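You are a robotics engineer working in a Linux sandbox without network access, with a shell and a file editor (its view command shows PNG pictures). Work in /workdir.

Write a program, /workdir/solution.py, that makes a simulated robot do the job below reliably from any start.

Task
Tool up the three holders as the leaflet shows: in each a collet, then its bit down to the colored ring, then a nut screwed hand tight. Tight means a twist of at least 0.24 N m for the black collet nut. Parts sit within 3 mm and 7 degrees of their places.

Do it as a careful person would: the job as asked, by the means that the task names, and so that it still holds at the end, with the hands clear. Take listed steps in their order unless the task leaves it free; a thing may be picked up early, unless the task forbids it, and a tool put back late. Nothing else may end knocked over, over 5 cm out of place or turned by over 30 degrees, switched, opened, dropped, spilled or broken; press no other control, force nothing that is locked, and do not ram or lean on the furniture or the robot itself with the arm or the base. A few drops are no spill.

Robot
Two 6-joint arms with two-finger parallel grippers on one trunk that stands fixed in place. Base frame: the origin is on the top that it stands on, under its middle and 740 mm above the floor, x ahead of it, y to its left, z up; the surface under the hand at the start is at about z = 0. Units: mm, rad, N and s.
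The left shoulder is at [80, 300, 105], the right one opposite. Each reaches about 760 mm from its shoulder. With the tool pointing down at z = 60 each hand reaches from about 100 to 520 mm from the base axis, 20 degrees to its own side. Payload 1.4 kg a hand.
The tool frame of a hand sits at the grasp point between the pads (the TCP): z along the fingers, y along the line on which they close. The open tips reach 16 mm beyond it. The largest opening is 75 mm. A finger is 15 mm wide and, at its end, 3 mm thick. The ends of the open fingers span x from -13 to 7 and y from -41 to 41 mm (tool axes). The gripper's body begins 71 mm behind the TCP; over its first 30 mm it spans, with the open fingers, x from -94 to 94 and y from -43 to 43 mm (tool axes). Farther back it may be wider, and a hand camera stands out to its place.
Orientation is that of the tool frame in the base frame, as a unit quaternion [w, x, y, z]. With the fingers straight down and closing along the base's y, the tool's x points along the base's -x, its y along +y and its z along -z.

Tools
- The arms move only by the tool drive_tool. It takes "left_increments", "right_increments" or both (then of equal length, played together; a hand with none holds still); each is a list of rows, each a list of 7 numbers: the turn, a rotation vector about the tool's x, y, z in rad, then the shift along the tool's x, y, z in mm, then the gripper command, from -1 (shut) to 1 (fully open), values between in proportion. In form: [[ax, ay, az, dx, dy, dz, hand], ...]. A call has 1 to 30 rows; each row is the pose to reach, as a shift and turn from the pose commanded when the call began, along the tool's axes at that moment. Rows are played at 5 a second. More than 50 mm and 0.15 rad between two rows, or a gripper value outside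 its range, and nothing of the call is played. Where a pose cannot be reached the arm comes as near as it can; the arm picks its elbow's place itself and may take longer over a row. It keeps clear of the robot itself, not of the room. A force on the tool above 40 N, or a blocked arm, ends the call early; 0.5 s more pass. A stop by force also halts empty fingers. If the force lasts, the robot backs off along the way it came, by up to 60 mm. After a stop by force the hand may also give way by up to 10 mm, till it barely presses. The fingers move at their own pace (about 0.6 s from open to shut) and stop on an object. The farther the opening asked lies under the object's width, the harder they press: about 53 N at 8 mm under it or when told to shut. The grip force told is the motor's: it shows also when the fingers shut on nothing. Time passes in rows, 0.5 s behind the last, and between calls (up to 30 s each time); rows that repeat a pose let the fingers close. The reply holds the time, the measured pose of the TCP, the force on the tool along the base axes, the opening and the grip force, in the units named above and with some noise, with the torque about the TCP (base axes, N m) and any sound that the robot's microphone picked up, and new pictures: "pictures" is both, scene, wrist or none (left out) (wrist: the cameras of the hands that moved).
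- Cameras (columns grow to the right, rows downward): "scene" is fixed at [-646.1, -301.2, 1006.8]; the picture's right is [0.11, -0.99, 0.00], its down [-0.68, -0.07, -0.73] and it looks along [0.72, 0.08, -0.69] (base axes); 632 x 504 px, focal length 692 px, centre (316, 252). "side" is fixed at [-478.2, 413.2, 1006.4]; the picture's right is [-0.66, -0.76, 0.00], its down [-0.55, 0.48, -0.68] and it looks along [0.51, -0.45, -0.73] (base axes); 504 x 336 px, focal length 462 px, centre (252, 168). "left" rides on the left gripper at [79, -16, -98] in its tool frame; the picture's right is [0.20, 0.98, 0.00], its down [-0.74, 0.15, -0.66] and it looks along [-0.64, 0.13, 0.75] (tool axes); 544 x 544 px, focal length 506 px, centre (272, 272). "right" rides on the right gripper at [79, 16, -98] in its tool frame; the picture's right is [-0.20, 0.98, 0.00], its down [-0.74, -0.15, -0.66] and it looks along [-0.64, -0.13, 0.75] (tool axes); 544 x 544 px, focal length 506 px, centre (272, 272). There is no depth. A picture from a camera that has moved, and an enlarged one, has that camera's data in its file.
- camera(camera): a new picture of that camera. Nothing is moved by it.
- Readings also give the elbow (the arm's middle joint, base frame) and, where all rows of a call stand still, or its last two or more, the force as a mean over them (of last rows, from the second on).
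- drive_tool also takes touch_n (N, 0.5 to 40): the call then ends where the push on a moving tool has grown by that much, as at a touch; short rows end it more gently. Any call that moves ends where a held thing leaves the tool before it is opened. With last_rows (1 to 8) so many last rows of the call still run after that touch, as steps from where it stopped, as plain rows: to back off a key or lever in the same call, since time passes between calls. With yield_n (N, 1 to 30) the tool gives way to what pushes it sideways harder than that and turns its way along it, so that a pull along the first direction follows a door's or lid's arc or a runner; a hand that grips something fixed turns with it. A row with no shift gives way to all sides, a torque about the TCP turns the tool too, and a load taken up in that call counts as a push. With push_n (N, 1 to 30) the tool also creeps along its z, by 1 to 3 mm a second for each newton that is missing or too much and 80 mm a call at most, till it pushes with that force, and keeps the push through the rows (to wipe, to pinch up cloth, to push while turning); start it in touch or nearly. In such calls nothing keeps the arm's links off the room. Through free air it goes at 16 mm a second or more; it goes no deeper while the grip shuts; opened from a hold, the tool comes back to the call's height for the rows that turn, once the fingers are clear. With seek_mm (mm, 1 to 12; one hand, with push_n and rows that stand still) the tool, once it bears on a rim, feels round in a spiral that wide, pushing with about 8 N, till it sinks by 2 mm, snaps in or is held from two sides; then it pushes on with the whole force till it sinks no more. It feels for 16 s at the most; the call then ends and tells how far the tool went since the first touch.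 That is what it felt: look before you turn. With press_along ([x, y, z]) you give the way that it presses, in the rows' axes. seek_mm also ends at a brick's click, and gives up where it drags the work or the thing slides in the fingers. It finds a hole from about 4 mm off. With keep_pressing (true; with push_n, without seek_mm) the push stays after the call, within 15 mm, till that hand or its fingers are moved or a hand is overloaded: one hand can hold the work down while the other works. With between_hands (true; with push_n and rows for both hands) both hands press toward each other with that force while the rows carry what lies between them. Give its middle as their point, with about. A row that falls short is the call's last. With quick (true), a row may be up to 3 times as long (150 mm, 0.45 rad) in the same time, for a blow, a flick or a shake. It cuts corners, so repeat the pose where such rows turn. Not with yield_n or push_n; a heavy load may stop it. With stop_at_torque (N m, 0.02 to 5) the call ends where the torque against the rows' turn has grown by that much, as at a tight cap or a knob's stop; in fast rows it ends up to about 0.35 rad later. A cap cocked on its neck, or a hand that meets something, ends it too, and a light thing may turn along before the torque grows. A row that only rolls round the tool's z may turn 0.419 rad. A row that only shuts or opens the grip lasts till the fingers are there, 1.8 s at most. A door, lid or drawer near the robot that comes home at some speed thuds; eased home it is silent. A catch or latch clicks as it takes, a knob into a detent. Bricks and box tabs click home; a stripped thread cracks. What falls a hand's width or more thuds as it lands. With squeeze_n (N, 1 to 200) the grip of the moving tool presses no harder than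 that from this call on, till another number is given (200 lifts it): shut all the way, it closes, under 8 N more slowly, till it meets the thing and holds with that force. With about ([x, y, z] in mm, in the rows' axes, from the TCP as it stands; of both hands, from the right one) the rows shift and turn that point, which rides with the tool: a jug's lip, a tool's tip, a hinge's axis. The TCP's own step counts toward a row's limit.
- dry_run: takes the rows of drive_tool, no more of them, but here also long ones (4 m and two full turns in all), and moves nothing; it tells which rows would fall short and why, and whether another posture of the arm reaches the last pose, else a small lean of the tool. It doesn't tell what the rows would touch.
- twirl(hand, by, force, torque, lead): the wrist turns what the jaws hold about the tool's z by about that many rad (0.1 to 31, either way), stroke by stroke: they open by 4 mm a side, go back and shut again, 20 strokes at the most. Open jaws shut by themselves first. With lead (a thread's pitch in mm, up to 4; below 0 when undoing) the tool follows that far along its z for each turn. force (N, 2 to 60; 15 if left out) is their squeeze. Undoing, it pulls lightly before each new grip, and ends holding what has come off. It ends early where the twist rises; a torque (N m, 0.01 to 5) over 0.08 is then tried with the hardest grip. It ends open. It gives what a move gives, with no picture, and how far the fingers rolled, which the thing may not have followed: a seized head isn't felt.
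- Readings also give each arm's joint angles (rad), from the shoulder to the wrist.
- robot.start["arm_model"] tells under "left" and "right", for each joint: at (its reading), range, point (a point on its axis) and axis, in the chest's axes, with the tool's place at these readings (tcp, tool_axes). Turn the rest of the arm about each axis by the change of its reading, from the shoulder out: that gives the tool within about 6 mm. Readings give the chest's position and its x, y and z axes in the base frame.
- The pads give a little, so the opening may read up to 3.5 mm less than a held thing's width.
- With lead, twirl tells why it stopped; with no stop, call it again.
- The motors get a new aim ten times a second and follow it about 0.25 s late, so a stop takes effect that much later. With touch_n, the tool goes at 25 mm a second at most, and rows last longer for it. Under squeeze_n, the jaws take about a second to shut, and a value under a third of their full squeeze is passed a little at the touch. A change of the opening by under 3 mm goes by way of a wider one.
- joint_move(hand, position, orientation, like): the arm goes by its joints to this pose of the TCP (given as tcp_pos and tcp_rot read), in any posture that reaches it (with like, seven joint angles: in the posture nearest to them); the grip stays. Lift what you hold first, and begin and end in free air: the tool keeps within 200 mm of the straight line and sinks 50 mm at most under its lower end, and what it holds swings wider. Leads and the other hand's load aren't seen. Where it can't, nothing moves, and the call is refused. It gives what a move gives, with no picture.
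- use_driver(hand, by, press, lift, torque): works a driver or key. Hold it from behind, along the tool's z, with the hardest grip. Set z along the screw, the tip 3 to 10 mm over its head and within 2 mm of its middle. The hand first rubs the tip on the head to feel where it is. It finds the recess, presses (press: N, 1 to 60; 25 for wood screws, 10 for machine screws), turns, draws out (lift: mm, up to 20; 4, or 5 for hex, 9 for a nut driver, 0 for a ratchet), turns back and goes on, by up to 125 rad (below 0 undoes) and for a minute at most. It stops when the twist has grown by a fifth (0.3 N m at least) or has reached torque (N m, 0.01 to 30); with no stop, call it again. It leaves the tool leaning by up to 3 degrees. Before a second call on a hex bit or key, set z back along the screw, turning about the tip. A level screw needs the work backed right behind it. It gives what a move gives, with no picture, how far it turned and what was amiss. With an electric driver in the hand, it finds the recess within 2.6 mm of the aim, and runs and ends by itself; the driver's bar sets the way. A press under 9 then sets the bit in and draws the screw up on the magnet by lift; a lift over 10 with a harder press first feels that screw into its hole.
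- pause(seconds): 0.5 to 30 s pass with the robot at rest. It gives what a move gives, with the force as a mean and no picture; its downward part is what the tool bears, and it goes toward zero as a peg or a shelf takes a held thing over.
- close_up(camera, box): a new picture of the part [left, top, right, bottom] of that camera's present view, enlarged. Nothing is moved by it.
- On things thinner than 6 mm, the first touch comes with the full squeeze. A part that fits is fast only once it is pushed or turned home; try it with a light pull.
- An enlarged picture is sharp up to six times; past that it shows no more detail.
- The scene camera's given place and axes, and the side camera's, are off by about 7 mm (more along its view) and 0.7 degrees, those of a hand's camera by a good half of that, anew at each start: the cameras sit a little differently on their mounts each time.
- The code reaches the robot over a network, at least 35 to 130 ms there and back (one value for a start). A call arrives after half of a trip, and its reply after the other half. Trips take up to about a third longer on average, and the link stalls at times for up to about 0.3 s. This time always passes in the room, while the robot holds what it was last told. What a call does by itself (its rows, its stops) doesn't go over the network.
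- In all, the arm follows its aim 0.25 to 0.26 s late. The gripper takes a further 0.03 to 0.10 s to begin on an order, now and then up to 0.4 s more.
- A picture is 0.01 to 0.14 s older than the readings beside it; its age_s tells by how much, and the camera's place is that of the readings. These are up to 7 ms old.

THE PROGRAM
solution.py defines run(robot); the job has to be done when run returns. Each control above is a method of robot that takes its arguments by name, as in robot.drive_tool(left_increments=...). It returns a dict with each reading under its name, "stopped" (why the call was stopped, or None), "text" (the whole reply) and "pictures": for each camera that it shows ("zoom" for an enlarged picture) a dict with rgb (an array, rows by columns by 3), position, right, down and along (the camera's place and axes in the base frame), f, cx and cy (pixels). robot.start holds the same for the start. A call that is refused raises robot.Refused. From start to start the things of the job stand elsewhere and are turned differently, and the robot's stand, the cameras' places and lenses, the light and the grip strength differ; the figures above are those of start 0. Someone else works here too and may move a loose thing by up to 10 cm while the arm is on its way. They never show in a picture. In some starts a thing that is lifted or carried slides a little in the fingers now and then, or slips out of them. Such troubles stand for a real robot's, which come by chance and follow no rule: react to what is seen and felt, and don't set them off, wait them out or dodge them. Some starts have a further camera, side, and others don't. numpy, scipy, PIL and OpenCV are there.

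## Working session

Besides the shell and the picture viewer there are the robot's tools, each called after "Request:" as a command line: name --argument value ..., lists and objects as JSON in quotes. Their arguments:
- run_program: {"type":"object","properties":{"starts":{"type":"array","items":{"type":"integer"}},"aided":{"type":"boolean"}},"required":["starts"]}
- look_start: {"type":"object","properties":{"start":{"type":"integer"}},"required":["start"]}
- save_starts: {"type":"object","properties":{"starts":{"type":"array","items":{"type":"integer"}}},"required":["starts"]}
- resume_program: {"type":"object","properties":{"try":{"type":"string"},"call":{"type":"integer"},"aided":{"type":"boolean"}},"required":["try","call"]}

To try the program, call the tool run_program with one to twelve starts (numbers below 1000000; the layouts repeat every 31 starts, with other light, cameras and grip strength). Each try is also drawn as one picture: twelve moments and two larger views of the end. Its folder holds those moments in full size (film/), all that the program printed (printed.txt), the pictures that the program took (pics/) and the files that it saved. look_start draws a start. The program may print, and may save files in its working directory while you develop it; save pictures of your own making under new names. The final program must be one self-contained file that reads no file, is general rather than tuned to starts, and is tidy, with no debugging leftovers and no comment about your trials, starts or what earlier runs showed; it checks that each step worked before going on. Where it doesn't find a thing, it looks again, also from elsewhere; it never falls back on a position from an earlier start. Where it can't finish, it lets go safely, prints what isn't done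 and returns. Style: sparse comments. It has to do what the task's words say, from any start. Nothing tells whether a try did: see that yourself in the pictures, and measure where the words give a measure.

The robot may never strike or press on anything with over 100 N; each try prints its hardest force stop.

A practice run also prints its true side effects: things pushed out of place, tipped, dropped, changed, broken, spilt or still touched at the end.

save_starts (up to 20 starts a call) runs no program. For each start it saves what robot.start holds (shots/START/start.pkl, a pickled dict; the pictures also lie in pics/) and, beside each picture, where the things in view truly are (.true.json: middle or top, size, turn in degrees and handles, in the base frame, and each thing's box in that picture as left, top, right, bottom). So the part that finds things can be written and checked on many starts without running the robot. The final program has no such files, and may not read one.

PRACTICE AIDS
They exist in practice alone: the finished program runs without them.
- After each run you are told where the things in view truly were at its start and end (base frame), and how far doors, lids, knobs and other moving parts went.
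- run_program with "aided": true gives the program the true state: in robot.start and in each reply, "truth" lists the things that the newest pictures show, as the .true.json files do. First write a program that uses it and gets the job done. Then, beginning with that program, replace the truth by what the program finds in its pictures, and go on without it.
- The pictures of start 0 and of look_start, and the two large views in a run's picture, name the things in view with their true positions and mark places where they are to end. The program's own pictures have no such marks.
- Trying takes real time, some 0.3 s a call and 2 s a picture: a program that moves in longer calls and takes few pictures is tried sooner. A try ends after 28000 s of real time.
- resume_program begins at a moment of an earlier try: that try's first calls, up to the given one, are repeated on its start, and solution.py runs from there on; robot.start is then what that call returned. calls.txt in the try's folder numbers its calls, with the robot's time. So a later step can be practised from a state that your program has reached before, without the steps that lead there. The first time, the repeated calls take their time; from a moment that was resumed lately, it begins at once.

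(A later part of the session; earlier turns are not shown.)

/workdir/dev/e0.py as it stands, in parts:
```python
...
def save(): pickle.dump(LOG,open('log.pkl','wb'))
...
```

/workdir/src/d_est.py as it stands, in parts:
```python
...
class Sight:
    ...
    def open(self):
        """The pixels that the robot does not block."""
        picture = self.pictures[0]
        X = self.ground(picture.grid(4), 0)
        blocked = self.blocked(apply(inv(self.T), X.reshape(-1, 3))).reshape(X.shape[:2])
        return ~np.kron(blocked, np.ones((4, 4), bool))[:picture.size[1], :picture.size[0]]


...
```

```bash
cd /workdir && for d in runs/022_*; do echo == $d; ls $d | grep -v '^fit' | tr '\n' ' '; echo; grep -E 'DRAG|pinched|dragged|TROUBLE|!!|turns|calls|REFUSED' $d/log.txt | cut -c1-220; done
```

```text
== runs/022_start16
calls.txt film film.png log.pkl log.txt pics printed.txt solution.py 
TROUBLE the collet is not where it was
  !! 289 drive_tool stopped in row 5 (right hand): the torque grew by the amount asked; the commanded pose is now the measured one
turns 3.970097215810993
  !! 405 drive_tool stopped in row 4 (left hand): the torque grew by the amount asked; the commanded pose is now the measured one
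turns 4.011217043299538
  !! 634 drive_tool stopped in row 4 (left hand): the torque grew by the amount asked; the commanded pose is now the measured one
turns 3.950982663639789
calls 643 time 1124.2
== runs/022_start18
calls.txt film film.png log.pkl log.txt pics printed.txt solution.py 
  !! 215 drive_tool stopped in row 9 (right hand): the torque grew by the amount asked; the commanded pose is now the measured one
turns 3.8685339907341505
  !! 295 drive_tool stopped in row 19 (right hand): the torque grew by the amount asked; the commanded pose is now the measured one
turns 4.014503664322512
  !! 393 drive_tool stopped in row 3 (right hand): the torque grew by the amount asked; the commanded pose is now the measured one
turns 4.002710044865641
calls 404 time 870.8
== runs/022_start27
calls.txt film film.png log.pkl log.txt pics printed.txt solution.py 
  !! 233 drive_tool stopped in row 11 (right hand): the torque grew by the amount asked; the commanded pose is now the measured one
turns 3.893610423624888
  !! 329 drive_tool stopped in row 12 (right hand): the torque grew by the amount asked; the commanded pose is now the measured one
turns 3.9766852537020028
DRAG 0.8580884727219624 [ 776.25 -316.94   10.5 ] 49 716.4489831754172 54.99999999999999 0.31899283118576144
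TROUBLE the nut is not where it was
  !! 441 drive_tool stopped in row 14 (right hand): the torque grew by the amount asked; the commanded pose is now the measured one
turns 3.9773804501651258
calls 448 time 890.5
== runs/022_start29
calls.txt film film.png log.pkl log.txt pics printed.txt solution.py 
  !! 59 drive_tool ["right hand out of reach, approached as far as the arm can: row 2 (row 2: the arm would meet the robot's body; short by 6.0 mm and 0.035 rad)"]
TROUBLE the arm fell short
TROUBLE the nut is not where it was
  !! 219 drive_tool stopped in row 9 (right hand): the torque grew by the amount asked; the commanded pose is now the measured one
turns 3.8978256472409774
TROUBLE the nut is not where it was
  !! 297 drive_tool stopped in row 10 (right hand): the torque grew by the amount asked; the commanded pose is now the measured one
turns 3.877899529606708
  !! 377 drive_tool stopped in row 15 (right hand): the torque grew by the amount asked; the commanded pose is now the measured one
turns 3.9982494640776896
calls 386 time 893.5
== runs/022_start39
calls.txt film film.png log.pkl log.txt pics printed.txt solution.py 
  !! 210 drive_tool stopped in row 10 (right hand): the torque grew by the amount asked; the commanded pose is now the measured one
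turns 3.9033358527621624
  !! 290 drive_tool stopped in row 13 (right hand): the torque grew by the amount asked; the commanded pose is now the measured one
turns 3.972395188867803
DRAG 11.645100614462034 [ 762.4  -541.74   10.5 ] 0 742.836166107406 62.50000000000002 0.8870105519353243
   dragged [ 9.24 -2.62 -4.82] [ 5.3 -2.5  2.8]
DRAG 3.9177929939009677 [ 749.03 -536.22   10.5 ] 49 728.3989669011563 58.00000000000001 0.3302454838032425
   pinched [ 2.63 -0.23  2.27] [10.2 -5.   2.2] 34.9
   dragged [ 1.43  1.61 -1.2 ] [ 0.8  0.  -0.1]
  !! 398 drive_tool stopped in row 14 (right hand): the torque grew by the amount asked; the commanded pose is now the measured one
turns 3.992028207065344
calls 405 time 903.5
== runs/022_start43
calls.txt film film.png log.pkl log.txt pics printed.txt solution.py 
TROUBLE the collet lies otherwise than it seemed to
  !! 275 drive_tool stopped in row 4 (right hand): the torque grew by the amount asked; the commanded pose is now the measured one
turns 3.9568823495975733
  !! 395 drive_tool stopped in row 3 (right hand): the torque grew by the amount asked; the commanded pose is now the measured one
turns 4.015816458883446
DRAG 11.516228443266575 [ 754.56 -112.46   10.5 ] 0 719.4339959039047 59.50000000000003 -0.8616288872463488
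   dragged [ 9.59  2.6  -3.99] [-3.7 -2.1  3.2]
DRAG 11.446211313112387 [ 750.69 -113.22   10.5 ] 0 715.4959796514923 59.50000000000003 -0.8616288872463488
   dragged [10.5   2.75 -3.67] [3.8 1.3 4.1]
DRAG 3.939888219411594 [ 746.26 -115.59   10.5 ] 49 710.606581028533 58.00000000000001 0.3302454838032425
   pinched [ 0.95 -0.33  2.1 ] [4.  0.6 0.6] 34.2
   dragged [ 0.08  1.36 -1.16] [-0.8 -0.6 -0.7]
  !! 656 drive_tool stopped in row 4 (left hand): the torque grew by the amount asked; the commanded pose is now the measured one
turns 3.9416906484519196
calls 665 time 1245.1
```

Request:
run_program --starts '[17,19,20,21,22,23,24,26,28,30,33,35]'

```text
start 17: the program ran to its end; ended at 859 s after 375 calls; force stops 0; side effects: none; picture: runs/023_start17/film.png
truly, at the start (base frame, mm): spring collet middle [308.0, 79.0, 16.0], turned 74.0 degrees; spring collet middle [199.0, 165.0, 16.0], turned -100.0 degrees; spring collet middle [428.0, -151.0, 16.0], turned 144.0 degrees; blue drill bit middle [156.0, 42.0, 36.0], turned -45.0 degrees; green sanding drum middle [191.0, 7.0, 33.0], turned -45.0 degrees; red ball probe middle [120.0, 78.0, 34.0], turned -45.0 degrees; black collet nut middle [374.0, -122.0, 11.0], turned -34.0 degrees; black collet nut middle [381.0, -357.0, 11.0], turned -3.0 degrees; black collet nut middle [505.0, -411.0, 11.0], turned -151.0 degrees; tooling leaflet middle [566.0, -51.0, 133.0], turned -38.0 degrees
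truly, at the end (base frame, mm): spring collet middle [371.0, -244.0, 73.0], turned -23.0 degrees; spring collet middle [311.0, -184.0, 72.0], turned -150.0 degrees; spring collet middle [251.0, -124.0, 72.0], turned 156.0 degrees; blue drill bit middle [251.0, -124.0, 98.0], turned -120.0 degrees; green sanding drum middle [311.0, -184.0, 95.0], turned 24.0 degrees; red ball probe middle [370.0, -244.0, 96.0], turned -168.0 degrees; black collet nut middle [371.0, -244.0, 81.0], turned -79.0 degrees; black collet nut middle [251.0, -124.0, 81.0], turned 23.0 degrees; black collet nut middle [311.0, -184.0, 81.0], turned -136.0 degrees
calls 375 time 859.4

start 19: the program ran to its end; ended at 850 s after 382 calls; force stops 0; side effects: none; picture: runs/023_start19/film.png
truly, at the start (base frame, mm): spring collet middle [19.0, 124.0, 16.0], turned 49.0 degrees; spring collet middle [261.0, 81.0, 16.0], turned -143.0 degrees; spring collet middle [430.0, -119.0, 16.0], turned -11.0 degrees; blue drill bit middle [191.0, 78.0, 36.0], turned -45.0 degrees; green sanding drum middle [226.0, 42.0, 33.0], turned -45.0 degrees; red ball probe middle [156.0, 113.0, 34.0], turned -45.0 degrees; black collet nut middle [653.0, -495.0, 11.0], turned -95.0 degrees; black collet nut middle [551.0, -186.0, 11.0], turned 89.0 degrees; black collet nut middle [502.0, -358.0, 11.0], turned 39.0 degrees; tooling leaflet middle [613.0, -19.0, 133.0], turned -38.0 degrees
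truly, at the end (base frame, mm): spring collet middle [406.0, -209.0, 72.0], turned -60.0 degrees; spring collet middle [347.0, -149.0, 72.0], turned -179.0 degrees; spring collet middle [286.0, -89.0, 72.0], turned 1.0 degrees; blue drill bit middle [287.0, -89.0, 98.0], turned -120.0 degrees; green sanding drum middle [346.0, -149.0, 95.0], turned 23.0 degrees; red ball probe middle [406.0, -208.0, 96.0], turned -169.0 degrees; black collet nut middle [407.0, -209.0, 81.0], turned -82.0 degrees; black collet nut middle [346.0, -148.0, 81.0], turned 88.0 degrees; black collet nut middle [286.0, -88.0, 81.0], turned 64.0 degrees
calls 382 time 849.5

start 20: the program ran to its end; ended at 799 s after 365 calls; force stops 0; side effects: none; picture: runs/023_start20/film.png
truly, at the start (base frame, mm): spring collet middle [311.0, -144.0, 16.0], turned 153.0 degrees; spring collet middle [240.0, -218.0, 16.0], turned 22.0 degrees; spring collet middle [-1.0, 118.0, 16.0], turned -46.0 degrees; blue drill bit middle [226.0, 113.0, 36.0], turned -45.0 degrees; green sanding drum middle [262.0, 78.0, 33.0], turned -45.0 degrees; red ball probe middle [191.0, 148.0, 34.0], turned -45.0 degrees; black collet nut middle [564.0, -255.0, 11.0], turned -118.0 degrees; black collet nut middle [461.0, 8.0, 11.0], turned 40.0 degrees; black collet nut middle [371.0, -250.0, 11.0], turned -128.0 degrees; tooling leaflet middle [562.0, 136.0, 133.0], turned -48.0 degrees
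truly, at the end (base frame, mm): spring collet middle [382.0, -113.0, 73.0], turned 140.0 degrees; spring collet middle [321.0, -53.0, 72.0], turned 46.0 degrees; spring collet middle [441.0, -174.0, 73.0], turned -167.0 degrees; blue drill bit middle [321.0, -53.0, 98.0], turned -119.0 degrees; green sanding drum middle [382.0, -113.0, 95.0], turned -156.0 degrees; red ball probe middle [441.0, -174.0, 96.0], turned -168.0 degrees; black collet nut middle [382.0, -113.0, 81.0], turned -115.0 degrees; black collet nut middle [442.0, -173.0, 81.0], turned -18.0 degrees; black collet nut middle [322.0, -53.0, 81.0], turned -91.0 degrees
calls 365 time 798.9

start 21: the program ran to its end; ended at 912 s after 438 calls; force stops 0; side effects: none; picture: runs/023_start21/film.png
truly, at the start (base frame, mm): spring collet middle [192.0, -86.0, 16.0], turned -144.0 degrees; spring collet middle [166.0, -40.0, 16.0], turned -147.0 degrees; spring collet middle [259.0, 233.0, 16.0], turned 2.0 degrees; blue drill bit middle [226.0, 113.0, 36.0], turned -45.0 degrees; green sanding drum middle [262.0, 78.0, 33.0], turned -45.0 degrees; red ball probe middle [191.0, 148.0, 34.0], turned -45.0 degrees; black collet nut middle [439.0, -453.0, 11.0], turned -75.0 degrees; black collet nut middle [540.0, -145.0, 11.0], turned 98.0 degrees; black collet nut middle [599.0, -202.0, 11.0], turned 165.0 degrees; tooling leaflet middle [632.0, 37.0, 133.0], turned -41.0 degrees
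truly, at the end (base frame, mm): spring collet middle [382.0, -113.0, 72.0], turned 178.0 degrees; spring collet middle [321.0, -53.0, 72.0], turned 178.0 degrees; spring collet middle [442.0, -174.0, 72.0], turned -45.0 degrees; blue drill bit middle [322.0, -53.0, 98.0], turned -119.0 degrees; green sanding drum middle [381.0, -113.0, 95.0], turned -156.0 degrees; red ball probe middle [442.0, -174.0, 96.0], turned -167.0 degrees; black collet nut middle [322.0, -53.0, 81.0], turned -37.0 degrees; black collet nut middle [382.0, -113.0, 81.0], turned 101.0 degrees; black collet nut middle [442.0, -173.0, 81.0], turned -33.0 degrees
TROUBLE the nut has slipped out
calls 438 time 911.6

start 22: the program ran to its end; ended at 817 s after 370 calls; force stops 0; side effects: none; picture: runs/023_start22/film.png
truly, at the start (base frame, mm): spring collet middle [284.0, -36.0, 16.0], turned 28.0 degrees; spring collet middle [290.0, 61.0, 16.0], turned -64.0 degrees; spring collet middle [82.0, 124.0, 16.0], turned 87.0 degrees; blue drill bit middle [191.0, 7.0, 36.0], turned -45.0 degrees; green sanding drum middle [226.0, -28.0, 33.0], turned -45.0 degrees; red ball probe middle [156.0, 42.0, 34.0], turned -45.0 degrees; black collet nut middle [373.0, -112.0, 11.0], turned 18.0 degrees; black collet nut middle [442.0, -441.0, 11.0], turned -89.0 degrees; black collet nut middle [559.0, -450.0, 11.0], turned -36.0 degrees; tooling leaflet middle [569.0, -57.0, 133.0], turned -38.0 degrees
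truly, at the end (base frame, mm): spring collet middle [346.0, -219.0, 72.0], turned 4.0 degrees; spring collet middle [286.0, -159.0, 72.0], turned -87.0 degrees; spring collet middle [406.0, -279.0, 72.0], turned -7.0 degrees; blue drill bit middle [286.0, -159.0, 98.0], turned -120.0 degrees; green sanding drum middle [346.0, -219.0, 95.0], turned 12.0 degrees; red ball probe middle [406.0, -279.0, 96.0], turned -180.0 degrees; black collet nut middle [346.0, -219.0, 81.0], turned -52.0 degrees; black collet nut middle [286.0, -159.0, 81.0], turned -52.0 degrees; black collet nut middle [407.0, -279.0, 81.0], turned -47.0 degrees
calls 370 time 816.8

start 23: the program ran to its end; ended at 873 s after 425 calls; force stops 0; side effects: none; picture: runs/023_start23/film.png
truly, at the start (base frame, mm): spring collet middle [273.0, 206.0, 16.0], turned -162.0 degrees; spring collet middle [164.0, -100.0, 16.0], turned -152.0 degrees; spring collet middle [201.0, -70.0, 16.0], turned 57.0 degrees; blue drill bit middle [226.0, 113.0, 36.0], turned -45.0 degrees; green sanding drum middle [262.0, 78.0, 33.0], turned -45.0 degrees; red ball probe middle [191.0, 148.0, 34.0], turned -45.0 degrees; black collet nut middle [417.0, -419.0, 11.0], turned 19.0 degrees; black collet nut middle [559.0, -93.0, 11.0], turned -171.0 degrees; black collet nut middle [256.0, -224.0, 11.0], turned 166.0 degrees; tooling leaflet middle [571.0, 100.0, 133.0], turned -44.0 degrees
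truly, at the end (base frame, mm): spring collet middle [442.0, -173.0, 72.0], turned 150.0 degrees; spring collet middle [321.0, -53.0, 72.0], turned -165.0 degrees; spring collet middle [382.0, -113.0, 72.0], turned 20.0 degrees; blue drill bit middle [322.0, -53.0, 98.0], turned -104.0 degrees; green sanding drum middle [381.0, -113.0, 95.0], turned -144.0 degrees; red ball probe middle [442.0, -173.0, 96.0], turned -156.0 degrees; black collet nut middle [382.0, -113.0, 81.0], turned 32.0 degrees; black collet nut middle [442.0, -173.0, 81.0], turned 167.0 degrees; black collet nut middle [322.0, -53.0, 81.0], turned 168.0 degrees
calls 425 time 872.5

start 24: the program ran to its end; ended at 988 s after 507 calls; force stops 0; side effects: none; picture: runs/023_start24/film.png
truly, at the start (base frame, mm): spring collet middle [312.0, -214.0, 16.0], turned 102.0 degrees; spring collet middle [243.0, -123.0, 16.0], turned 105.0 degrees; spring collet middle [335.0, -58.0, 16.0], turned -34.0 degrees; blue drill bit middle [297.0, 42.0, 36.0], turned -45.0 degrees; green sanding drum middle [332.0, 7.0, 33.0], turned -45.0 degrees; red ball probe middle [262.0, 78.0, 34.0], turned -45.0 degrees; black collet nut middle [598.0, -322.0, 11.0], turned -132.0 degrees; black collet nut middle [505.0, -75.0, 11.0], turned -93.0 degrees; black collet nut middle [526.0, -535.0, 11.0], turned 158.0 degrees; tooling leaflet middle [642.0, 35.0, 133.0], turned -44.0 degrees
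truly, at the end (base frame, mm): spring collet middle [452.0, -184.0, 72.0], turned 89.0 degrees; spring collet middle [392.0, -124.0, 73.0], turned 82.0 degrees; spring collet middle [512.0, -244.0, 72.0], turned -104.0 degrees; blue drill bit middle [392.0, -124.0, 98.0], turned -60.0 degrees; green sanding drum middle [452.0, -184.0, 95.0], turned -1.0 degrees; red ball probe middle [512.0, -244.0, 96.0], turned -169.0 degrees; black collet nut middle [453.0, -184.0, 81.0], turned -152.0 degrees; black collet nut middle [513.0, -244.0, 81.0], turned -113.0 degrees; black collet nut middle [392.0, -124.0, 81.0], turned -151.0 degrees
TROUBLE the nut is not where it was
TROUBLE the nut is not where it was
calls 507 time 987.5

start 26: the program ran to its end; ended at 824 s after 356 calls; force stops 0; side effects: none; picture: runs/023_start26/film.png
truly, at the start (base frame, mm): spring collet middle [296.0, -29.0, 16.0], turned -25.0 degrees; spring collet middle [406.0, -90.0, 16.0], turned -84.0 degrees; spring collet middle [318.0, -75.0, 16.0], turned -100.0 degrees; blue drill bit middle [191.0, 7.0, 36.0], turned -45.0 degrees; green sanding drum middle [226.0, -28.0, 33.0], turned -45.0 degrees; red ball probe middle [156.0, 42.0, 34.0], turned -45.0 degrees; black collet nut middle [510.0, -305.0, 11.0], turned -78.0 degrees; black collet nut middle [601.0, -400.0, 11.0], turned -75.0 degrees; black collet nut middle [512.0, -482.0, 11.0], turned 65.0 degrees; tooling leaflet middle [559.0, -32.0, 133.0], turned -40.0 degrees
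truly, at the end (base frame, mm): spring collet middle [286.0, -159.0, 72.0], turned -74.0 degrees; spring collet middle [406.0, -279.0, 73.0], turned -133.0 degrees; spring collet middle [346.0, -219.0, 73.0], turned -136.0 degrees; blue drill bit middle [286.0, -159.0, 98.0], turned -120.0 degrees; green sanding drum middle [346.0, -220.0, 95.0], turned 12.0 degrees; red ball probe middle [406.0, -279.0, 96.0], turned -180.0 degrees; black collet nut middle [286.0, -159.0, 81.0], turned -91.0 degrees; black collet nut middle [407.0, -279.0, 81.0], turned -85.0 degrees; black collet nut middle [346.0, -219.0, 81.0], turned 78.0 degrees
TROUBLE the collet is not where it was
calls 356 time 823.7

start 28: the program ran to its end; ended at 802 s after 365 calls; force stops 0; side effects: none; picture: runs/023_start28/film.png
truly, at the start (base frame, mm): spring collet middle [248.0, -309.0, 16.0], turned 75.0 degrees; spring collet middle [115.0, 75.0, 16.0], turned -65.0 degrees; spring collet middle [273.0, 183.0, 16.0], turned 145.0 degrees; blue drill bit middle [226.0, 42.0, 36.0], turned -45.0 degrees; green sanding drum middle [262.0, 7.0, 33.0], turned -45.0 degrees; red ball probe middle [191.0, 78.0, 34.0], turned -45.0 degrees; black collet nut middle [490.0, -341.0, 11.0], turned -151.0 degrees; black collet nut middle [600.0, -521.0, 11.0], turned 83.0 degrees; black collet nut middle [650.0, -388.0, 11.0], turned -96.0 degrees; tooling leaflet middle [556.0, -77.0, 133.0], turned -55.0 degrees
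truly, at the end (base frame, mm): spring collet middle [321.0, -124.0, 72.0], turned 110.0 degrees; spring collet middle [382.0, -184.0, 72.0], turned -137.0 degrees; spring collet middle [442.0, -244.0, 72.0], turned 84.0 degrees; blue drill bit middle [322.0, -124.0, 98.0], turned -119.0 degrees; green sanding drum middle [382.0, -184.0, 95.0], turned 24.0 degrees; red ball probe middle [442.0, -244.0, 96.0], turned -168.0 degrees; black collet nut middle [322.0, -124.0, 81.0], turned -138.0 degrees; black collet nut middle [382.0, -184.0, 81.0], turned 106.0 degrees; black collet nut middle [442.0, -244.0, 81.0], turned -94.0 degrees
calls 365 time 801.5

start 30: the program ran to its end; ended at 787 s after 343 calls; force stops 0; side effects: none; picture: runs/023_start30/film.png
truly, at the start (base frame, mm): spring collet middle [181.0, -36.0, 16.0], turned 149.0 degrees; spring collet middle [154.0, -222.0, 16.0], turned 136.0 degrees; spring collet middle [263.0, -44.0, 16.0], turned -116.0 degrees; blue drill bit middle [156.0, 42.0, 36.0], turned -45.0 degrees; green sanding drum middle [191.0, 7.0, 33.0], turned -45.0 degrees; red ball probe middle [120.0, 78.0, 34.0], turned -45.0 degrees; black collet nut middle [241.0, -245.0, 11.0], turned 132.0 degrees; black collet nut middle [454.0, -315.0, 11.0], turned -153.0 degrees; black collet nut middle [502.0, -389.0, 11.0], turned 21.0 degrees; tooling leaflet middle [495.0, 7.0, 133.0], turned -34.0 degrees
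truly, at the end (base frame, mm): spring collet middle [371.0, -244.0, 72.0], turned 101.0 degrees; spring collet middle [311.0, -184.0, 72.0], turned 162.0 degrees; spring collet middle [251.0, -124.0, 72.0], turned -117.0 degrees; green sanding drum middle [310.0, -184.0, 95.0], turned 23.0 degrees; red ball probe middle [371.0, -244.0, 96.0], turned -168.0 degrees; black collet nut middle [371.0, -244.0, 81.0], turned 74.0 degrees; black collet nut middle [251.0, -124.0, 81.0], turned -128.0 degrees
calls 343 time 787.0

start 33: the program ran to its end; ended at 849 s after 396 calls; force stops 0; side effects: none; picture: runs/023_start33/film.png
truly, at the start (base frame, mm): spring collet middle [494.0, -66.0, 16.0], turned -150.0 degrees; spring collet middle [456.0, 24.0, 16.0], turned -26.0 degrees; spring collet middle [306.0, -197.0, 16.0], turned 124.0 degrees; blue drill bit middle [262.0, 78.0, 36.0], turned -45.0 degrees; green sanding drum middle [297.0, 42.0, 33.0], turned -45.0 degrees; red ball probe middle [226.0, 113.0, 34.0], turned -45.0 degrees; black collet nut middle [299.0, -260.0, 11.0], turned 37.0 degrees; black collet nut middle [553.0, -151.0, 11.0], turned 25.0 degrees; black collet nut middle [550.0, -392.0, 11.0], turned -54.0 degrees; tooling leaflet middle [653.0, 36.0, 133.0], turned -49.0 degrees
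truly, at the end (base frame, mm): spring collet middle [477.0, -209.0, 72.0], turned -173.0 degrees; spring collet middle [357.0, -88.0, 72.0], turned 136.0 degrees; blue drill bit middle [357.0, -88.0, 98.0], turned -120.0 degrees; green sanding drum middle [417.0, -148.0, 95.0], turned -156.0 degrees; red ball probe middle [477.0, -209.0, 96.0], turned -168.0 degrees; black collet nut middle [357.0, -88.0, 81.0], turned 52.0 degrees; black collet nut middle [477.0, -209.0, 81.0], turned -32.0 degrees; black collet nut middle [417.0, -148.0, 81.0], turned -44.0 degrees
TROUBLE the nut is not where it was
calls 396 time 848.6

start 35: the program ran to its end; ended at 831 s after 376 calls; force stops 0; side effects: none; picture: runs/023_start35/film.png
truly, at the start (base frame, mm): spring collet middle [114.0, 125.0, 16.0], turned 61.0 degrees; spring collet middle [242.0, -94.0, 16.0], turned 130.0 degrees; spring collet middle [132.0, -126.0, 16.0], turned -65.0 degrees; blue drill bit middle [226.0, 113.0, 36.0], turned -45.0 degrees; green sanding drum middle [262.0, 78.0, 33.0], turned -45.0 degrees; red ball probe middle [191.0, 148.0, 34.0], turned -45.0 degrees; black collet nut middle [423.0, -287.0, 11.0], turned -13.0 degrees; black collet nut middle [555.0, -216.0, 11.0], turned 40.0 degrees; black collet nut middle [433.0, -443.0, 11.0], turned 72.0 degrees; tooling leaflet middle [546.0, 67.0, 133.0], turned -38.0 degrees
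truly, at the end (base frame, mm): spring collet middle [442.0, -173.0, 73.0], turned 0.0 degrees; spring collet middle [381.0, -113.0, 72.0], turned 117.0 degrees; spring collet middle [322.0, -53.0, 73.0], turned -87.0 degrees; blue drill bit middle [322.0, -53.0, 98.0], turned -108.0 degrees; green sanding drum middle [381.0, -113.0, 95.0], turned -144.0 degrees; red ball probe middle [442.0, -173.0, 96.0], turned -157.0 degrees; black collet nut middle [322.0, -53.0, 81.0], turned 13.0 degrees; black collet nut middle [442.0, -173.0, 81.0], turned 31.0 degrees; black collet nut middle [382.0, -113.0, 81.0], turned 99.0 degrees
calls 376 time 830.6
```

View /workdir/runs/023_start30/film.png

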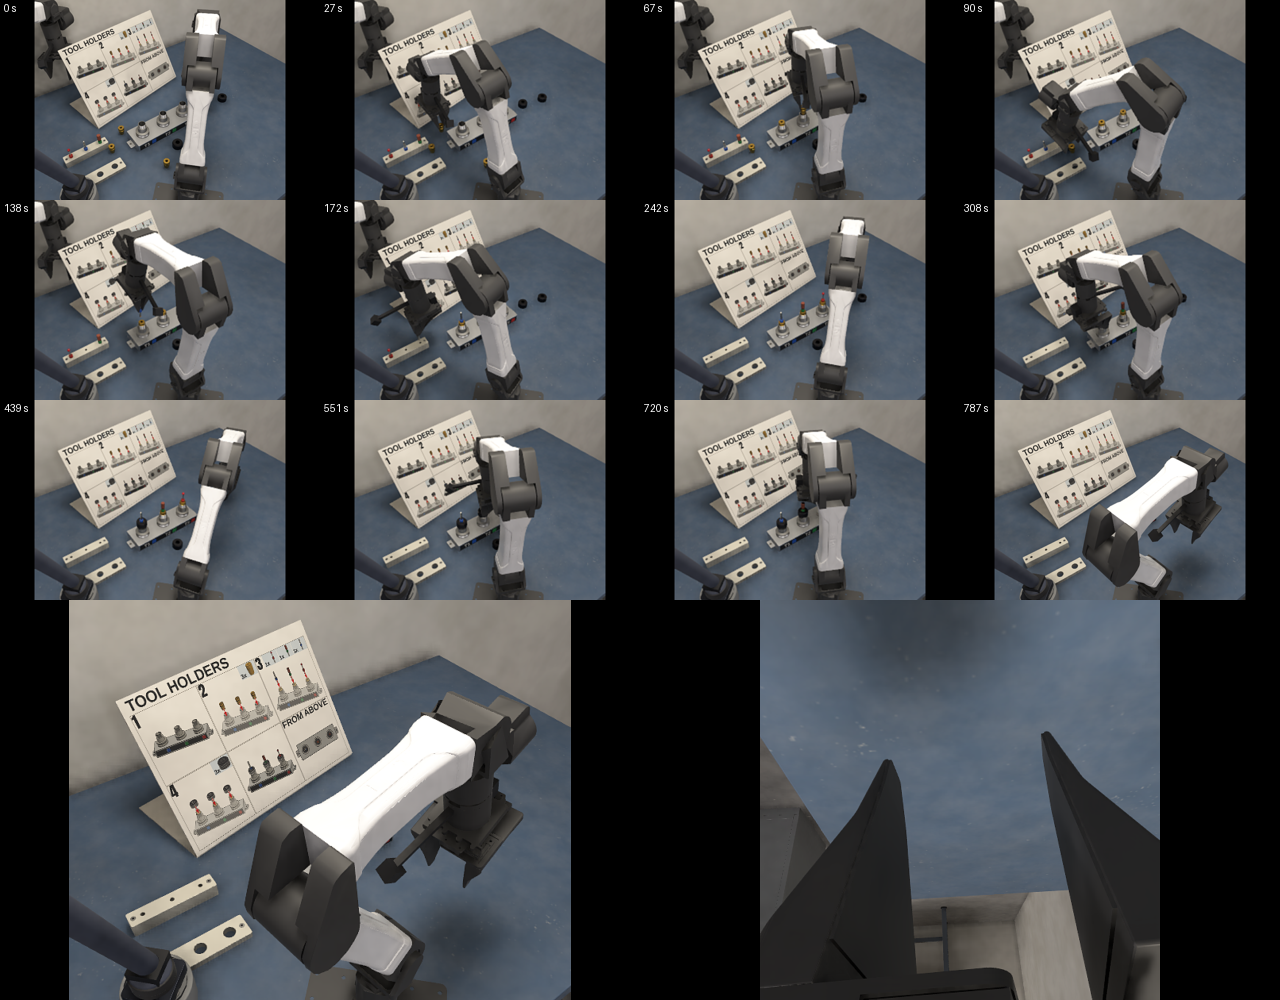

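```bash
cd /workdir; for d in runs/023_*; do echo == $d; grep -E 'DRAG|pinched|dragged|TROUBLE|turns|calls|REFUSED' $d/log.txt | cut -c1-160 | tr '\n' ';'; echo; grep heights $d/log.txt | sed -E 's/np.float64//g; s/([0-9]\.[0-9])[0-9]+/\1/g' | cut -d' ' -f2- | tr '\n' ';'; echo; done
```

```text
== runs/023_start17
turns 3.9208317072586896;turns 3.881866188306572;turns 3.8667297783072567;calls 375 time 859.4;
[(57.5)] 55.5 59.0;[(57.6)] 55.5 59.0;[(57.7)] 55.5 59.0;[(88.5)] 86.5 90.0;[(88.4)] 86.5 90.0;[(88.5)] 86.5 90.0;[(76.9)] 68.7 80.5;[(71.1)] 68.7 72.2;[(76.3)] 68.7 80.5;[(70.8)] 68.7 72.2;[(77.0)] 68.7 80.5;[(70.6)] 68.7 72.2;
== runs/023_start19
turns 3.8848609020239446;turns 3.870331171102733;turns 3.9875706356313168;calls 382 time 849.5;
[(57.6)] 55.5 59.0;[(57.6)] 55.5 59.0;[(57.6)] 55.5 59.0;[(88.4)] 86.5 90.0;[(88.5)] 86.5 90.0;[(88.5)] 86.5 90.0;[(76.9)] 68.7 80.5;[(71.0)] 68.7 72.2;[(76.9)] 68.7 80.5;[(70.7)] 68.7 72.2;[(76.9)] 68.7 80.5;[(70.6)] 68.7 72.2;
== runs/023_start20
turns 3.897886163041402;turns 3.8693424720275797;turns 3.8526475644560296;calls 365 time 798.9;
[(57.5)] 55.5 59.0;[(57.4)] 55.5 59.0;[(57.6)] 55.5 59.0;[(88.5)] 86.5 90.0;[(88.7)] 86.5 90.0;[(88.8)] 86.5 90.0;[(76.9)] 68.7 80.5;[(71.2)] 68.7 72.2;[(77.0)] 68.7 80.5;[(70.8)] 68.7 72.2;[(77.1)] 68.7 80.5;[(70.7)] 68.7 72.2;
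== runs/023_start21
turns 3.9104866886619147;turns 3.9736045347748847;TROUBLE the nut has slipped out;turns 4.034351447247987;calls 438 time 911.6;
[(57.5)] 55.5 59.0;[(57.5)] 55.5 59.0;[(57.6)] 55.5 59.0;[(89.3)] 86.5 90.0;[(88.4)] 86.5 90.0;[(89.0)] 86.5 90.0;[(76.9)] 68.7 80.5;[(70.9)] 68.7 72.2;[(76.8)] 68.7 80.5;[(70.6)] 68.7 72.2;[(76.9)] 68.7 80.5;[(70.6)] 68.7 72.2;
== runs/023_start22
turns 3.878237420722102;turns 3.8709375027039865;turns 3.907942377074062;calls 370 time 816.8;
[(57.4)] 55.5 59.0;[(57.5)] 55.5 59.0;[(57.7)] 55.5 59.0;[(88.5)] 86.5 90.0;[(88.6)] 86.5 90.0;[(88.6)] 86.5 90.0;[(77.0)] 68.7 80.5;[(70.7)] 68.7 72.2;[(76.9)] 68.7 80.5;[(70.7)] 68.7 72.2;[(77.0)] 68.7 80.5;[(70.6)] 68.7 72.2;
== runs/023_start23
turns 3.888351374154241;turns 3.8879775427814462;turns 4.007106405392336;calls 425 time 872.5;
[(57.5)] 55.5 59.0;[(57.6)] 55.5 59.0;[(57.6)] 55.5 59.0;[(88.5)] 86.5 90.0;[(88.5)] 86.5 90.0;[(89.0)] 86.5 90.0;[(76.8)] 68.7 80.5;[(70.8)] 68.7 72.2;[(76.6)] 68.7 80.5;[(70.9)] 68.7 72.2;[(77.0)] 68.7 80.5;[(70.8)] 68.7 72.2;
== runs/023_start24
TROUBLE the nut is not where it was;turns 3.9728293682852382;turns 4.844343174957324;TROUBLE the nut is not where it was;turns 4.0149638910800585;calls 507 time 987.5;
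[(57.4)] 55.5 59.0;[(57.5)] 55.5 59.0;[(57.6)] 55.5 59.0;[(88.5)] 86.5 90.0;[(88.6)] 86.5 90.0;[(88.6)] 86.5 90.0;[(76.9)] 68.7 80.5;[(70.8)] 68.7 72.2;[(76.8)] 68.7 80.5;[(70.8)] 68.7 72.2;[(77.0)] 68.7 80.5;[(70.7)] 68.7 72.2;
== runs/023_start26
TROUBLE the collet is not where it was;turns 3.8845299349624516;turns 3.8649417181550296;turns 4.018477328307747;calls 356 time 823.7;
[(57.8)] 55.5 59.0;[(57.7)] 55.5 59.0;[(57.5)] 55.5 59.0;[(89.4)] 86.5 90.0;[(88.6)] 86.5 90.0;[(88.8)] 86.5 90.0;[(77.0)] 68.7 80.5;[(70.9)] 68.7 72.2;[(76.9)] 68.7 80.5;[(70.7)] 68.7 72.2;[(77.0)] 68.7 80.5;[(70.7)] 68.7 72.2;
== runs/023_start28
turns 3.8521754105106365;turns 4.025798395965402;turns 3.988745191710116;calls 365 time 801.5;
[(57.6)] 55.5 59.0;[(57.7)] 55.5 59.0;[(57.5)] 55.5 59.0;[(88.8)] 86.5 90.0;[(88.8)] 86.5 90.0;[(89.6)] 86.5 90.0;[(77.0)] 68.7 80.5;[(70.9)] 68.7 72.2;[(76.9)] 68.7 80.5;[(70.8)] 68.7 72.2;[(77.0)] 68.7 80.5;[(70.6)] 68.7 72.2;
== runs/023_start30
turns 3.923053783798568;turns 3.9110961494191616;turns 3.875859902175578;calls 343 time 787.0;
[(57.6)] 55.5 59.0;[(57.6)] 55.5 59.0;[(57.4)] 55.5 59.0;[(89.2)] 86.5 90.0;[(88.8)] 86.5 90.0;[(88.5)] 86.5 90.0;[(77.0)] 68.7 80.5;[(70.9)] 68.7 72.2;[(77.0)] 68.7 80.5;[(70.9)] 68.7 72.2;[(77.0)] 68.7 80.5;[(70.7)] 68.7 72.2;
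== runs/023_start33
turns 3.871170712630368;turns 3.9925083240884645;TROUBLE the nut is not where it was;turns 3.998655502926617;calls 396 time 848.6;
[(57.6)] 55.5 59.0;[(57.5)] 55.5 59.0;[(57.5)] 55.5 59.0;[(89.4)] 86.5 90.0;[(88.6)] 86.5 90.0;[(89.2)] 86.5 90.0;[(76.9)] 68.7 80.5;[(71.0)] 68.7 72.2;[(77.0)] 68.7 80.5;[(71.2)] 68.7 72.2;[(77.0)] 68.7 80.5;[(70.6)] 68.7 72.2;
== runs/023_start35
turns 3.8618024974670795;turns 3.9717976524061918;turns 3.861982068857899;calls 376 time 830.6;
[(57.4)] 55.5 59.0;[(57.5)] 55.5 59.0;[(57.6)] 55.5 59.0;[(89.1)] 86.5 90.0;[(88.8)] 86.5 90.0;[(89.3)] 86.5 90.0;[(76.9)] 68.7 80.5;[(71.3)] 68.7 72.2;[(76.7)] 68.7 80.5;[(70.8)] 68.7 72.2;[(77.1)] 68.7 80.5;[(70.7)] 68.7 72.2;
```

```bash
cd /workdir && for s in 30 33; do ls runs/023_start$s/pics | grep png | tail -4; done; python3 - <<'E'
from PIL import Image
import glob
ims=[]
for s in (30,33):
    fs=sorted(glob.glob(f'/workdir/runs/023_start{s}/pics/*.png'))
    fs=[f for f in fs if 'zoom' not in f][-1:]
    ims+= [Image.open(f).convert('RGB') for f in fs]
W=Image.new('RGB',(544*len(ims),544))
for i,im in enumerate(ims): W.paste(im.resize((544,544)),(544*i,0))
W.save('/workdir/v/end_30_33.png')
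E
grep -n -B25 -A60 'slipped out' runs/023_start21/log.txt | cut -c1-200
```

```text
349_zoom.png
351_right.png
391_right.png
392_zoom.png
387_zoom.png
388_right.png
446_right.png
447_zoom.png
337-   push 0.4400000000000001 -0.3657810040946702 [0.1  0.21 0.53] [-1.6 -1.8  0.4]
338-   push 0.5000000000000001 -0.42707153344133175 [0.03 0.21 0.54] [-1.  -1.8  0.5]
339-   push 0.56 -0.480414352418335 [0.08 0.05 0.54] [-5.3 -3.4 -0.3]
340-      settle True 1 [-0.72 -2.45 -1.5 ] -> [ 0.27 -0.45 -1.71]
341-  !! 301 drive_tool stopped in row 3 (right hand): the torque grew by the amount asked; the commanded pose is now the measured one
342-   stroke 28 M [-0.05 -0.01 -0.41] F [ 0.2  1.6 -0.3] stopped in row 3 (right hand): the torque grew by the amount asked; the commanded pose is now the measured one
343-   push 0.08 -0.008164715318289505 [0.04 0.2  0.61] [ 0.3 -2.  -0.1]
344-   push 0.14 -0.03915185482548621 [0.03 0.1  0.88] [-0.3 -2.8  0.4]
345-turns 3.9736045347748847
346-      glide 306 [ 381.35 -118.4   135.76] err [0.55 1.54 1.19] F [-0.3 -0.4 -0.8] gap 53.5
347-  > survey call 306 t 630
348-   fit#107 call 307 nb=12 score 0.72 n 1262 moved [ 0.02 -0.33 -0.87] [ 0.15 -0.01 -0.11] |u| 0.9
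349-   fit#108 call 307 nb=1 score 0.87 n 274 moved [-0.33 -0.02  0.06] [ 0.17 -0.    0.01] |u| 0.9
350-heights [np.float64(70.63597584909249)] 68.7 72.2
351-PLAN nut 85 0.2168727886325793 [ 594.88 -200.95   10.5 ] right [24. 24. 12.] None
352-> pick call 307 t 630
353-   fit#109 call 308 nb=1 score 0.85 n 165 moved [-0.51  0.23  1.44] [ 0.07 -0.03  0.01] |u| 1.0
354-      glide 309 [ 587.03 -205.19   48.37] err [-0.97 -2.21 -0.84] F [-3.3 -0.4 -1.1] gap 61.7
355-   fit#110 call 309 nb=1 score 0.90 n 162 moved [ 1.23 -0.28  0.76] [ 0.1  -0.02 -0.02] |u| 1.2
356-      glide 310 [ 593.64 -201.29   32.8 ] err [-0.77 -0.41 -1.97] F [4.3 0.6 2.6] gap 61.7
357-      settle True 0 [-0.83 -0.4  -2.  ] -> [-0.83 -0.4  -2.  ]
358-      settle True 4 [-1.19 -0.69 -2.84] -> [ 0.26  0.73 -0.13]
359-      glide 318 [ 578.66 -207.46   89.51] err [ 0.08  1.35 -5.49] F [-4.6 -1.  -2.5] gap 34.0
360-> insert call 318 t 650
361-  !! 319 drive_tool stopped in row 9 (right hand): the held thing left the tool; the commanded pose is now the measured one
362:TROUBLE the nut has slipped out
363-> recover call 319 t 652
364-   fit#111 call 324 nb=1 score 0.51 n 164 moved [0.99 1.62 5.71] [ 0.88 -0.16 -0.2 ] |u| 1.8
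365-   fit#112 call 324 nb=1 score 0.80 n 112 moved [0.51 0.62 3.82] [-0.93  0.23  0.33] |u| 1.5
366-   fit#113 call 324 nb=1 score 0.46 n 114 moved [-0.36 -4.69  3.9 ] [ 0.52 14.84 -6.99] |u| 2.5
367-   fit#114 call 324 nb=1 score 0.47 n 114 moved [-0.16 -4.43  2.78] [-2.24 -5.33  3.16] |u| 1.7
368-   fit#115 call 324 nb=1 score 0.36 n 115 moved [ 1.17 -3.26  6.33] [ 1.66  5.6  -4.89] |u| 2.2
369-   fit#116 call 324 nb=1 score 0.40 n 121 moved [ 3.32 -3.8   2.23] [ 0.53  5.69 -5.29] |u| 1.9
370-   fit#117 call 324 nb=1 score 0.29 n 163 moved [ 0.76 -3.65  1.19] [-0.97 -6.91  1.49] |u| 1.5
371-   fit#118 call 324 nb=1 score 0.37 n 163 moved [-0.21 -5.04  1.94] [ 1.19 -1.68  2.02] |u| 1.6
372-   fit#119 call 324 nb=1 score 0.44 n 166 moved [-0.64 -6.43  5.94] [-1.98 16.3  -7.19] |u| 3.3
373-   fit#120 call 324 nb=1 score 0.43 n 166 moved [-0.58 -5.13  1.38] [-4.67 -9.3   5.42] |u| 2.5
374-   fit#121 call 324 nb=1 score 0.34 n 163 moved [-0.23 -3.56  3.61] [ 0.2   9.57 -3.52] |u| 1.8
375-   fit#122 call 324 nb=1 score 0.42 n 161 moved [-1.8  -3.48 -0.41] [-0.43 -4.85  2.55] |u| 1.2
376-   fit#123 call 324 nb=1 score 0.38 n 121 moved [-1.13 -5.12  3.55] [ 0.46  2.01 -0.17] |u| 1.6
377-   fit#124 call 324 nb=1 score 0.43 n 117 moved [-1.15 -4.27  1.11] [-0.76 -6.45  2.8 ] |u| 1.4
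378-PLAN nut 85 7.904939869872567 [ 607.91 -128.72   10.5 ] right [-132.  -48.  180.] [[  -0.      0.9    -0.45  345.  ]
379- [  -0.     -0.45   -0.9  -420.  ]
380- [  -1.      0.      0.     17.5 ]
381- [   0.      0.      0.      1.  ]]
382-> pick call 324 t 656
383-   fit#125 call 327 nb=1 score 0.45 n 56 moved [-0.67 -0.94  2.87] [0.04 0.   0.25] |u| 0.8
384-   fit#126 call 327 nb=1 score 0.65 n 30 moved [-0.97 -1.09  1.62] [0.05 0.   0.29] |u| 0.6
385-   fit#127 call 327 nb=1 score 0.56 n 70 moved [-1.92 -8.24 -2.61] [ -1.33 -13.5    1.42] |u| 2.8
386-   fit#128 call 327 nb=1 score 0.45 n 62 moved [-4.02 -8.65  1.83] [ 4.95 -2.86  1.12] |u| 3.4
387-   fit#129 call 327 nb=1 score 0.41 n 61 moved [-0.76 -9.74  1.4 ] [ 1.57  5.38 -0.57] |u| 2.6
388-   fit#130 call 327 nb=1 score 0.56 n 74 moved [-2.98 -8.53 -0.88] [ 0.93  3.27 -0.71] |u| 2.3
389-   fit#131 call 327 nb=1 score 0.51 n 49 moved [ -1.79 -12.48  -3.11] [0.68 5.01 0.81] |u| 3.3
390-   fit#132 call 327 nb=1 score 0.44 n 62 moved [ -2.56 -10.82  -3.48] [ -1.63 -11.07   0.67] |u| 3.2
391-   fit#133 call 327 nb=1 score 0.41 n 73 moved [-0.18 -8.01 -4.72] [ -2.53 -17.18   0.78] |u| 3.1
392-   fit#134 call 327 nb=1 score 0.34 n 72 moved [ -2.29 -10.17   1.03] [3.58 3.31 0.17] |u| 3.0
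393-   fit#135 call 327 nb=1 score 0.34 n 91 moved [-1.93 -8.21 -1.59] [ 0.81  6.45 -0.16] |u| 2.3
394-   fit#136 call 327 nb=1 score 0.53 n 68 moved [ -4.18 -10.57  -0.71] [ 1.39  5.8  -0.98] |u| 3.0
395-   fit#137 call 327 nb=1 score 0.43 n 58 moved [ -5.02 -10.73  -2.38] [0.11 1.15 0.36] |u| 3.0
396-   fit#138 call 327 nb=1 score 0.51 n 48 moved [ -2.74 -13.19  -2.26] [-1.12 -9.88  2.12] |u| 3.7
397-   fit#139 call 327 nb=1 score 0.83 n 83 moved [-1.66 -0.57 -1.09] [-0.18 -0.02 -0.06] |u| 1.5
398-      glide 328 [ 594.71 -144.78   46.41] err [-0.97 -0.14 -2.65] F [-0.8 -0.4 -0.5] gap 62.4
399-   fit#140 call 328 nb=1 score 0.71 n 118 moved [-0.41 -0.91  0.67] [ 0.03 -0.    0.04] |u| 0.9
400-      glide 329 [ 604.53 -134.92   32.51] err [-1.31 -1.73 -0.73] F [0.3 1.  0.5] gap 62.4
401-      settle True 1 [-1.31 -1.79 -0.78] -> [-0.95  0.49  1.05]
402-      settle True 1 [-1.19  1.13  1.09] -> [0.1  0.27 1.27]
403-      glide 335 [ 583.87 -156.44   84.64] err [-2.39 -0.1  -6.77] F [-2.7  0.  -1.8] gap 34.0
404-> set_down call 335 t 679
405-   fit#141 call 336 nb=1 score 0.92 n 77 moved [-0.04 -0.2   1.25] [-0.03  0.01  0.21] |u| 0.9
406-      in hand [ 1.96 -0.18 14.05] axis [0.75 0.   0.67]
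407-      glide 337 [ 345.6  -418.26   36.66] err [ 0.82  1.48 -3.18] F [-1.5 -0.6 -1.2] gap 34.0
408-      settle True 3 [ 0.81  1.58 -3.26] -> [ 0.76  0.45 -1.25]
409-  > release call 341 t 693
410-      glide 343 [ 350.35 -403.99   69.55] err [-0.11 -0.03 -1.09] F [-1.9  0.4 -0.4] gap 49.2
411-   fit#142 call 343 nb=1 score 0.83 n 119 moved [ 9.16 -2.45 -0.82] [-0.87  0.14  0.22] |u| 1.4
412-PLAN nut 85 2.35640778535436 [ 336.87 -428.08   17.5 ] right [47.  0. 36.] None
413-> pick call 343 t 696
414-   fit#143 call 346 nb=1 score 0.54 n 74 moved [-0.39  0.    1.22] [-0.14 -0.15  0.02] |u| 0.4
415-   fit#144 call 346 nb=1 score 0.48 n 73 moved [ 0.46  1.72 -1.94] [ 0.16  0.39 -0.03] |u| 0.8
416-   fit#145 call 346 nb=1 score 0.38 n 82 moved [ 0.97 -3.29  3.03] [ -3.48  -1.19 -16.18] |u| 2.3
417-   fit#146 call 346 nb=1 score 0.54 n 56 moved [ 2.68 -0.4   3.69] [ 1.03  0.55 -8.46] |u| 1.8
418-   fit#147 call 346 nb=1 score 0.56 n 58 moved [-1.05 -4.48  3.24] [-2.03  0.2  -3.06] |u| 1.6
419-   fit#148 call 346 nb=1 score 0.59 n 65 moved [-0.13 -1.17  5.35] [-0.78  0.71  1.84] |u| 1.5
420-   fit#149 call 346 nb=1 score 0.29 n 62 moved [ 0.82 -0.53  3.1 ] [-2.39  3.51 -9.97] |u| 2.2
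421-   fit#150 call 346 nb=1 score 0.36 n 61 moved [-3.34 -0.3   7.99] [-0.39 -0.47 -2.41] |u| 2.2
422-   fit#151 call 346 nb=1 score 0.47 n 84 moved [ 1.16  2.53 -0.52] [ 0.13  1.1  -6.53] |u| 1.2
```

View /workdir/v/end_30_33.png

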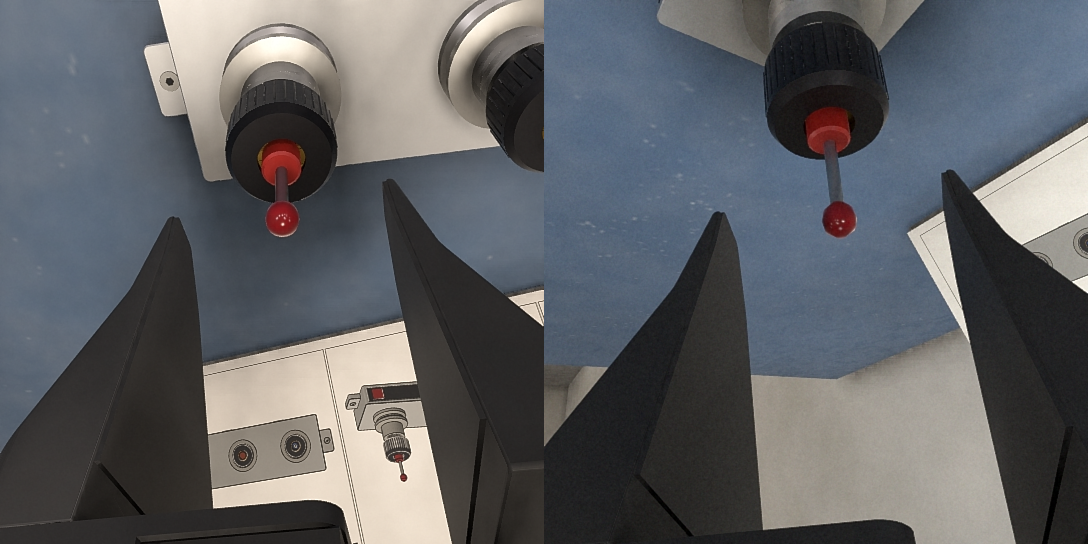

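```bash
cd /workdir && ls shots | tr '\n' ' '; ls shots/5 shots/5/pics 2>/dev/null; ls runs | grep -E 'start(5|36|67)$'; ls dev; cat /tmp/truth.py | head -30; cat /tmp/ed.py
```

```text
0 1 10 11 12 13 14 15 16 17 18 19 20 21 22 23 24 25 26 27 28 29 3 30 31 32 33 35 36 5 6 64 66 67 7 8 9 shots/5:
pics
start.pkl

shots/5/pics:
000_left.json
000_left.png
000_left.true.json
000_right.json
000_right.png
000_right.true.json
000_scene.json
000_scene.png
000_scene.true.json
000_side.json
000_side.png
000_side.true.json
an1.py
an2.py
an3.py
an4.py
an5.py
ba.py
ba2.py
dbg.py
e0.py
eng.py
f2.py
fing.py
k.py
kin0.py
lib.py
p1.py
plot.py
t1.py
t10.py
t11.py
t12.py
t13.py
t14.py
t15.py
t16.py
t17.py
t18.py
t19.py
t2.py
t20.py
t21.py
t3.py
t4.py
t5.py
t6.py
t7.py
t8.py
t9.py
tile.py
x1.py
x2.py
x3.py
x4.py
x5.py
x6.py
x7.py
x8.py
x9.py
import pickle,glob,os,json,numpy as np
def truth(s):
    T={}
    for f in glob.glob(f'/workdir/shots/{s}/pics/*.true.json'):
        for t in json.load(open(f))['things']:
            T[(t['name'],tuple(t['centre']))]=t
    return list(T.values())
SS=sorted(int(os.path.basename(p)) for p in glob.glob('/workdir/shots/*'))
if __name__=='__main__':
  for s in SS:
    T=truth(s)
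    out=f'{s:2d} '
    for n in ['spring collet','black collet nut','blue drill bit','green sanding drum','red ball probe','tooling leaflet']:
        out+=n.split()[0][:3]+':'+' '.join(f"({t['centre'][0]:.0f},{t['centre'][1]:.0f})"+(f"y{t['yaw']:.0f}" if n in('blue drill bit','tooling leaflet') else '') for t in T if t['name']==n)+' '
    print(out)
    for t in T:
        if t['tilt']!=0 or t['name'] not in ['spring collet','black collet nut','blue drill bit','green sanding drum','red ball probe','tooling leaflet']: print('   ',t)
def sub(f,a,b,n=1):
    f='/workdir/src/'+f if '/' not in f else f
    s=open(f).read(); assert s.count(a)==n,(f,a,s.count(a)); open(f,'w').write(s.replace(a,b))
def block(f,a,b,new):
    f='/workdir/src/'+f if '/' not in f else f
    s=open(f).read(); assert s.count(a)==1,(a,s.count(a)); i=s.index(a); j=s.index(b,i) if b else len(s); open(f,'w').write(s[:i]+new+s[j:])
C,D,E_,F,G,H='c_things.py d_est.py e_arm.py f_bench.py g_plan.py h_job.py'.split()
```

Request:
look_start --start 36

```text
time: 0.0
left_tcp_pos: [388.5, 217.0, 122.6]
left_tcp_rot: [-0.003, 0.008, 1.0, -0.011]
left_force: [0.3, -0.5, 0.3]
left_moment: [0.0, 0.02, 0.02]
left_finger_gap: 75.1
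left_finger_force: 0.1
left_joint angles: [0.211, 0.431, 0.0, 1.309, 1.401, 1.548, 0.195]
left_elbow: [187.0, 272.9, 345.1]
right_tcp_pos: [400.4, -291.9, 121.7]
right_tcp_rot: [-0.003, 0.004, 1.0, 0.01]
right_force: [-0.1, 0.7, 0.6]
right_moment: [-0.01, -0.02, -0.01]
right_finger_gap: 75.1
right_finger_force: 0.0
right_joint angles: [0.012, 0.447, 0.0, 1.29, 1.41, 1.552, 0.019]
right_elbow: [193.9, -298.1, 343.0]
chest position: [-0.0, 0.0, 105.1]
chest axes: [[1.0, 0.0, 0.0], [0.0, 1.0, 0.0], [0.0, 0.0, 1.0]]
head pan, tilt: [-0.112, 0.888]
pictures: runs/024_start36/pics/000_scene.png, runs/024_start36/pics/000_right.png, runs/024_start36/pics/000_left.png, runs/024_start36/pics/000_side.png
```

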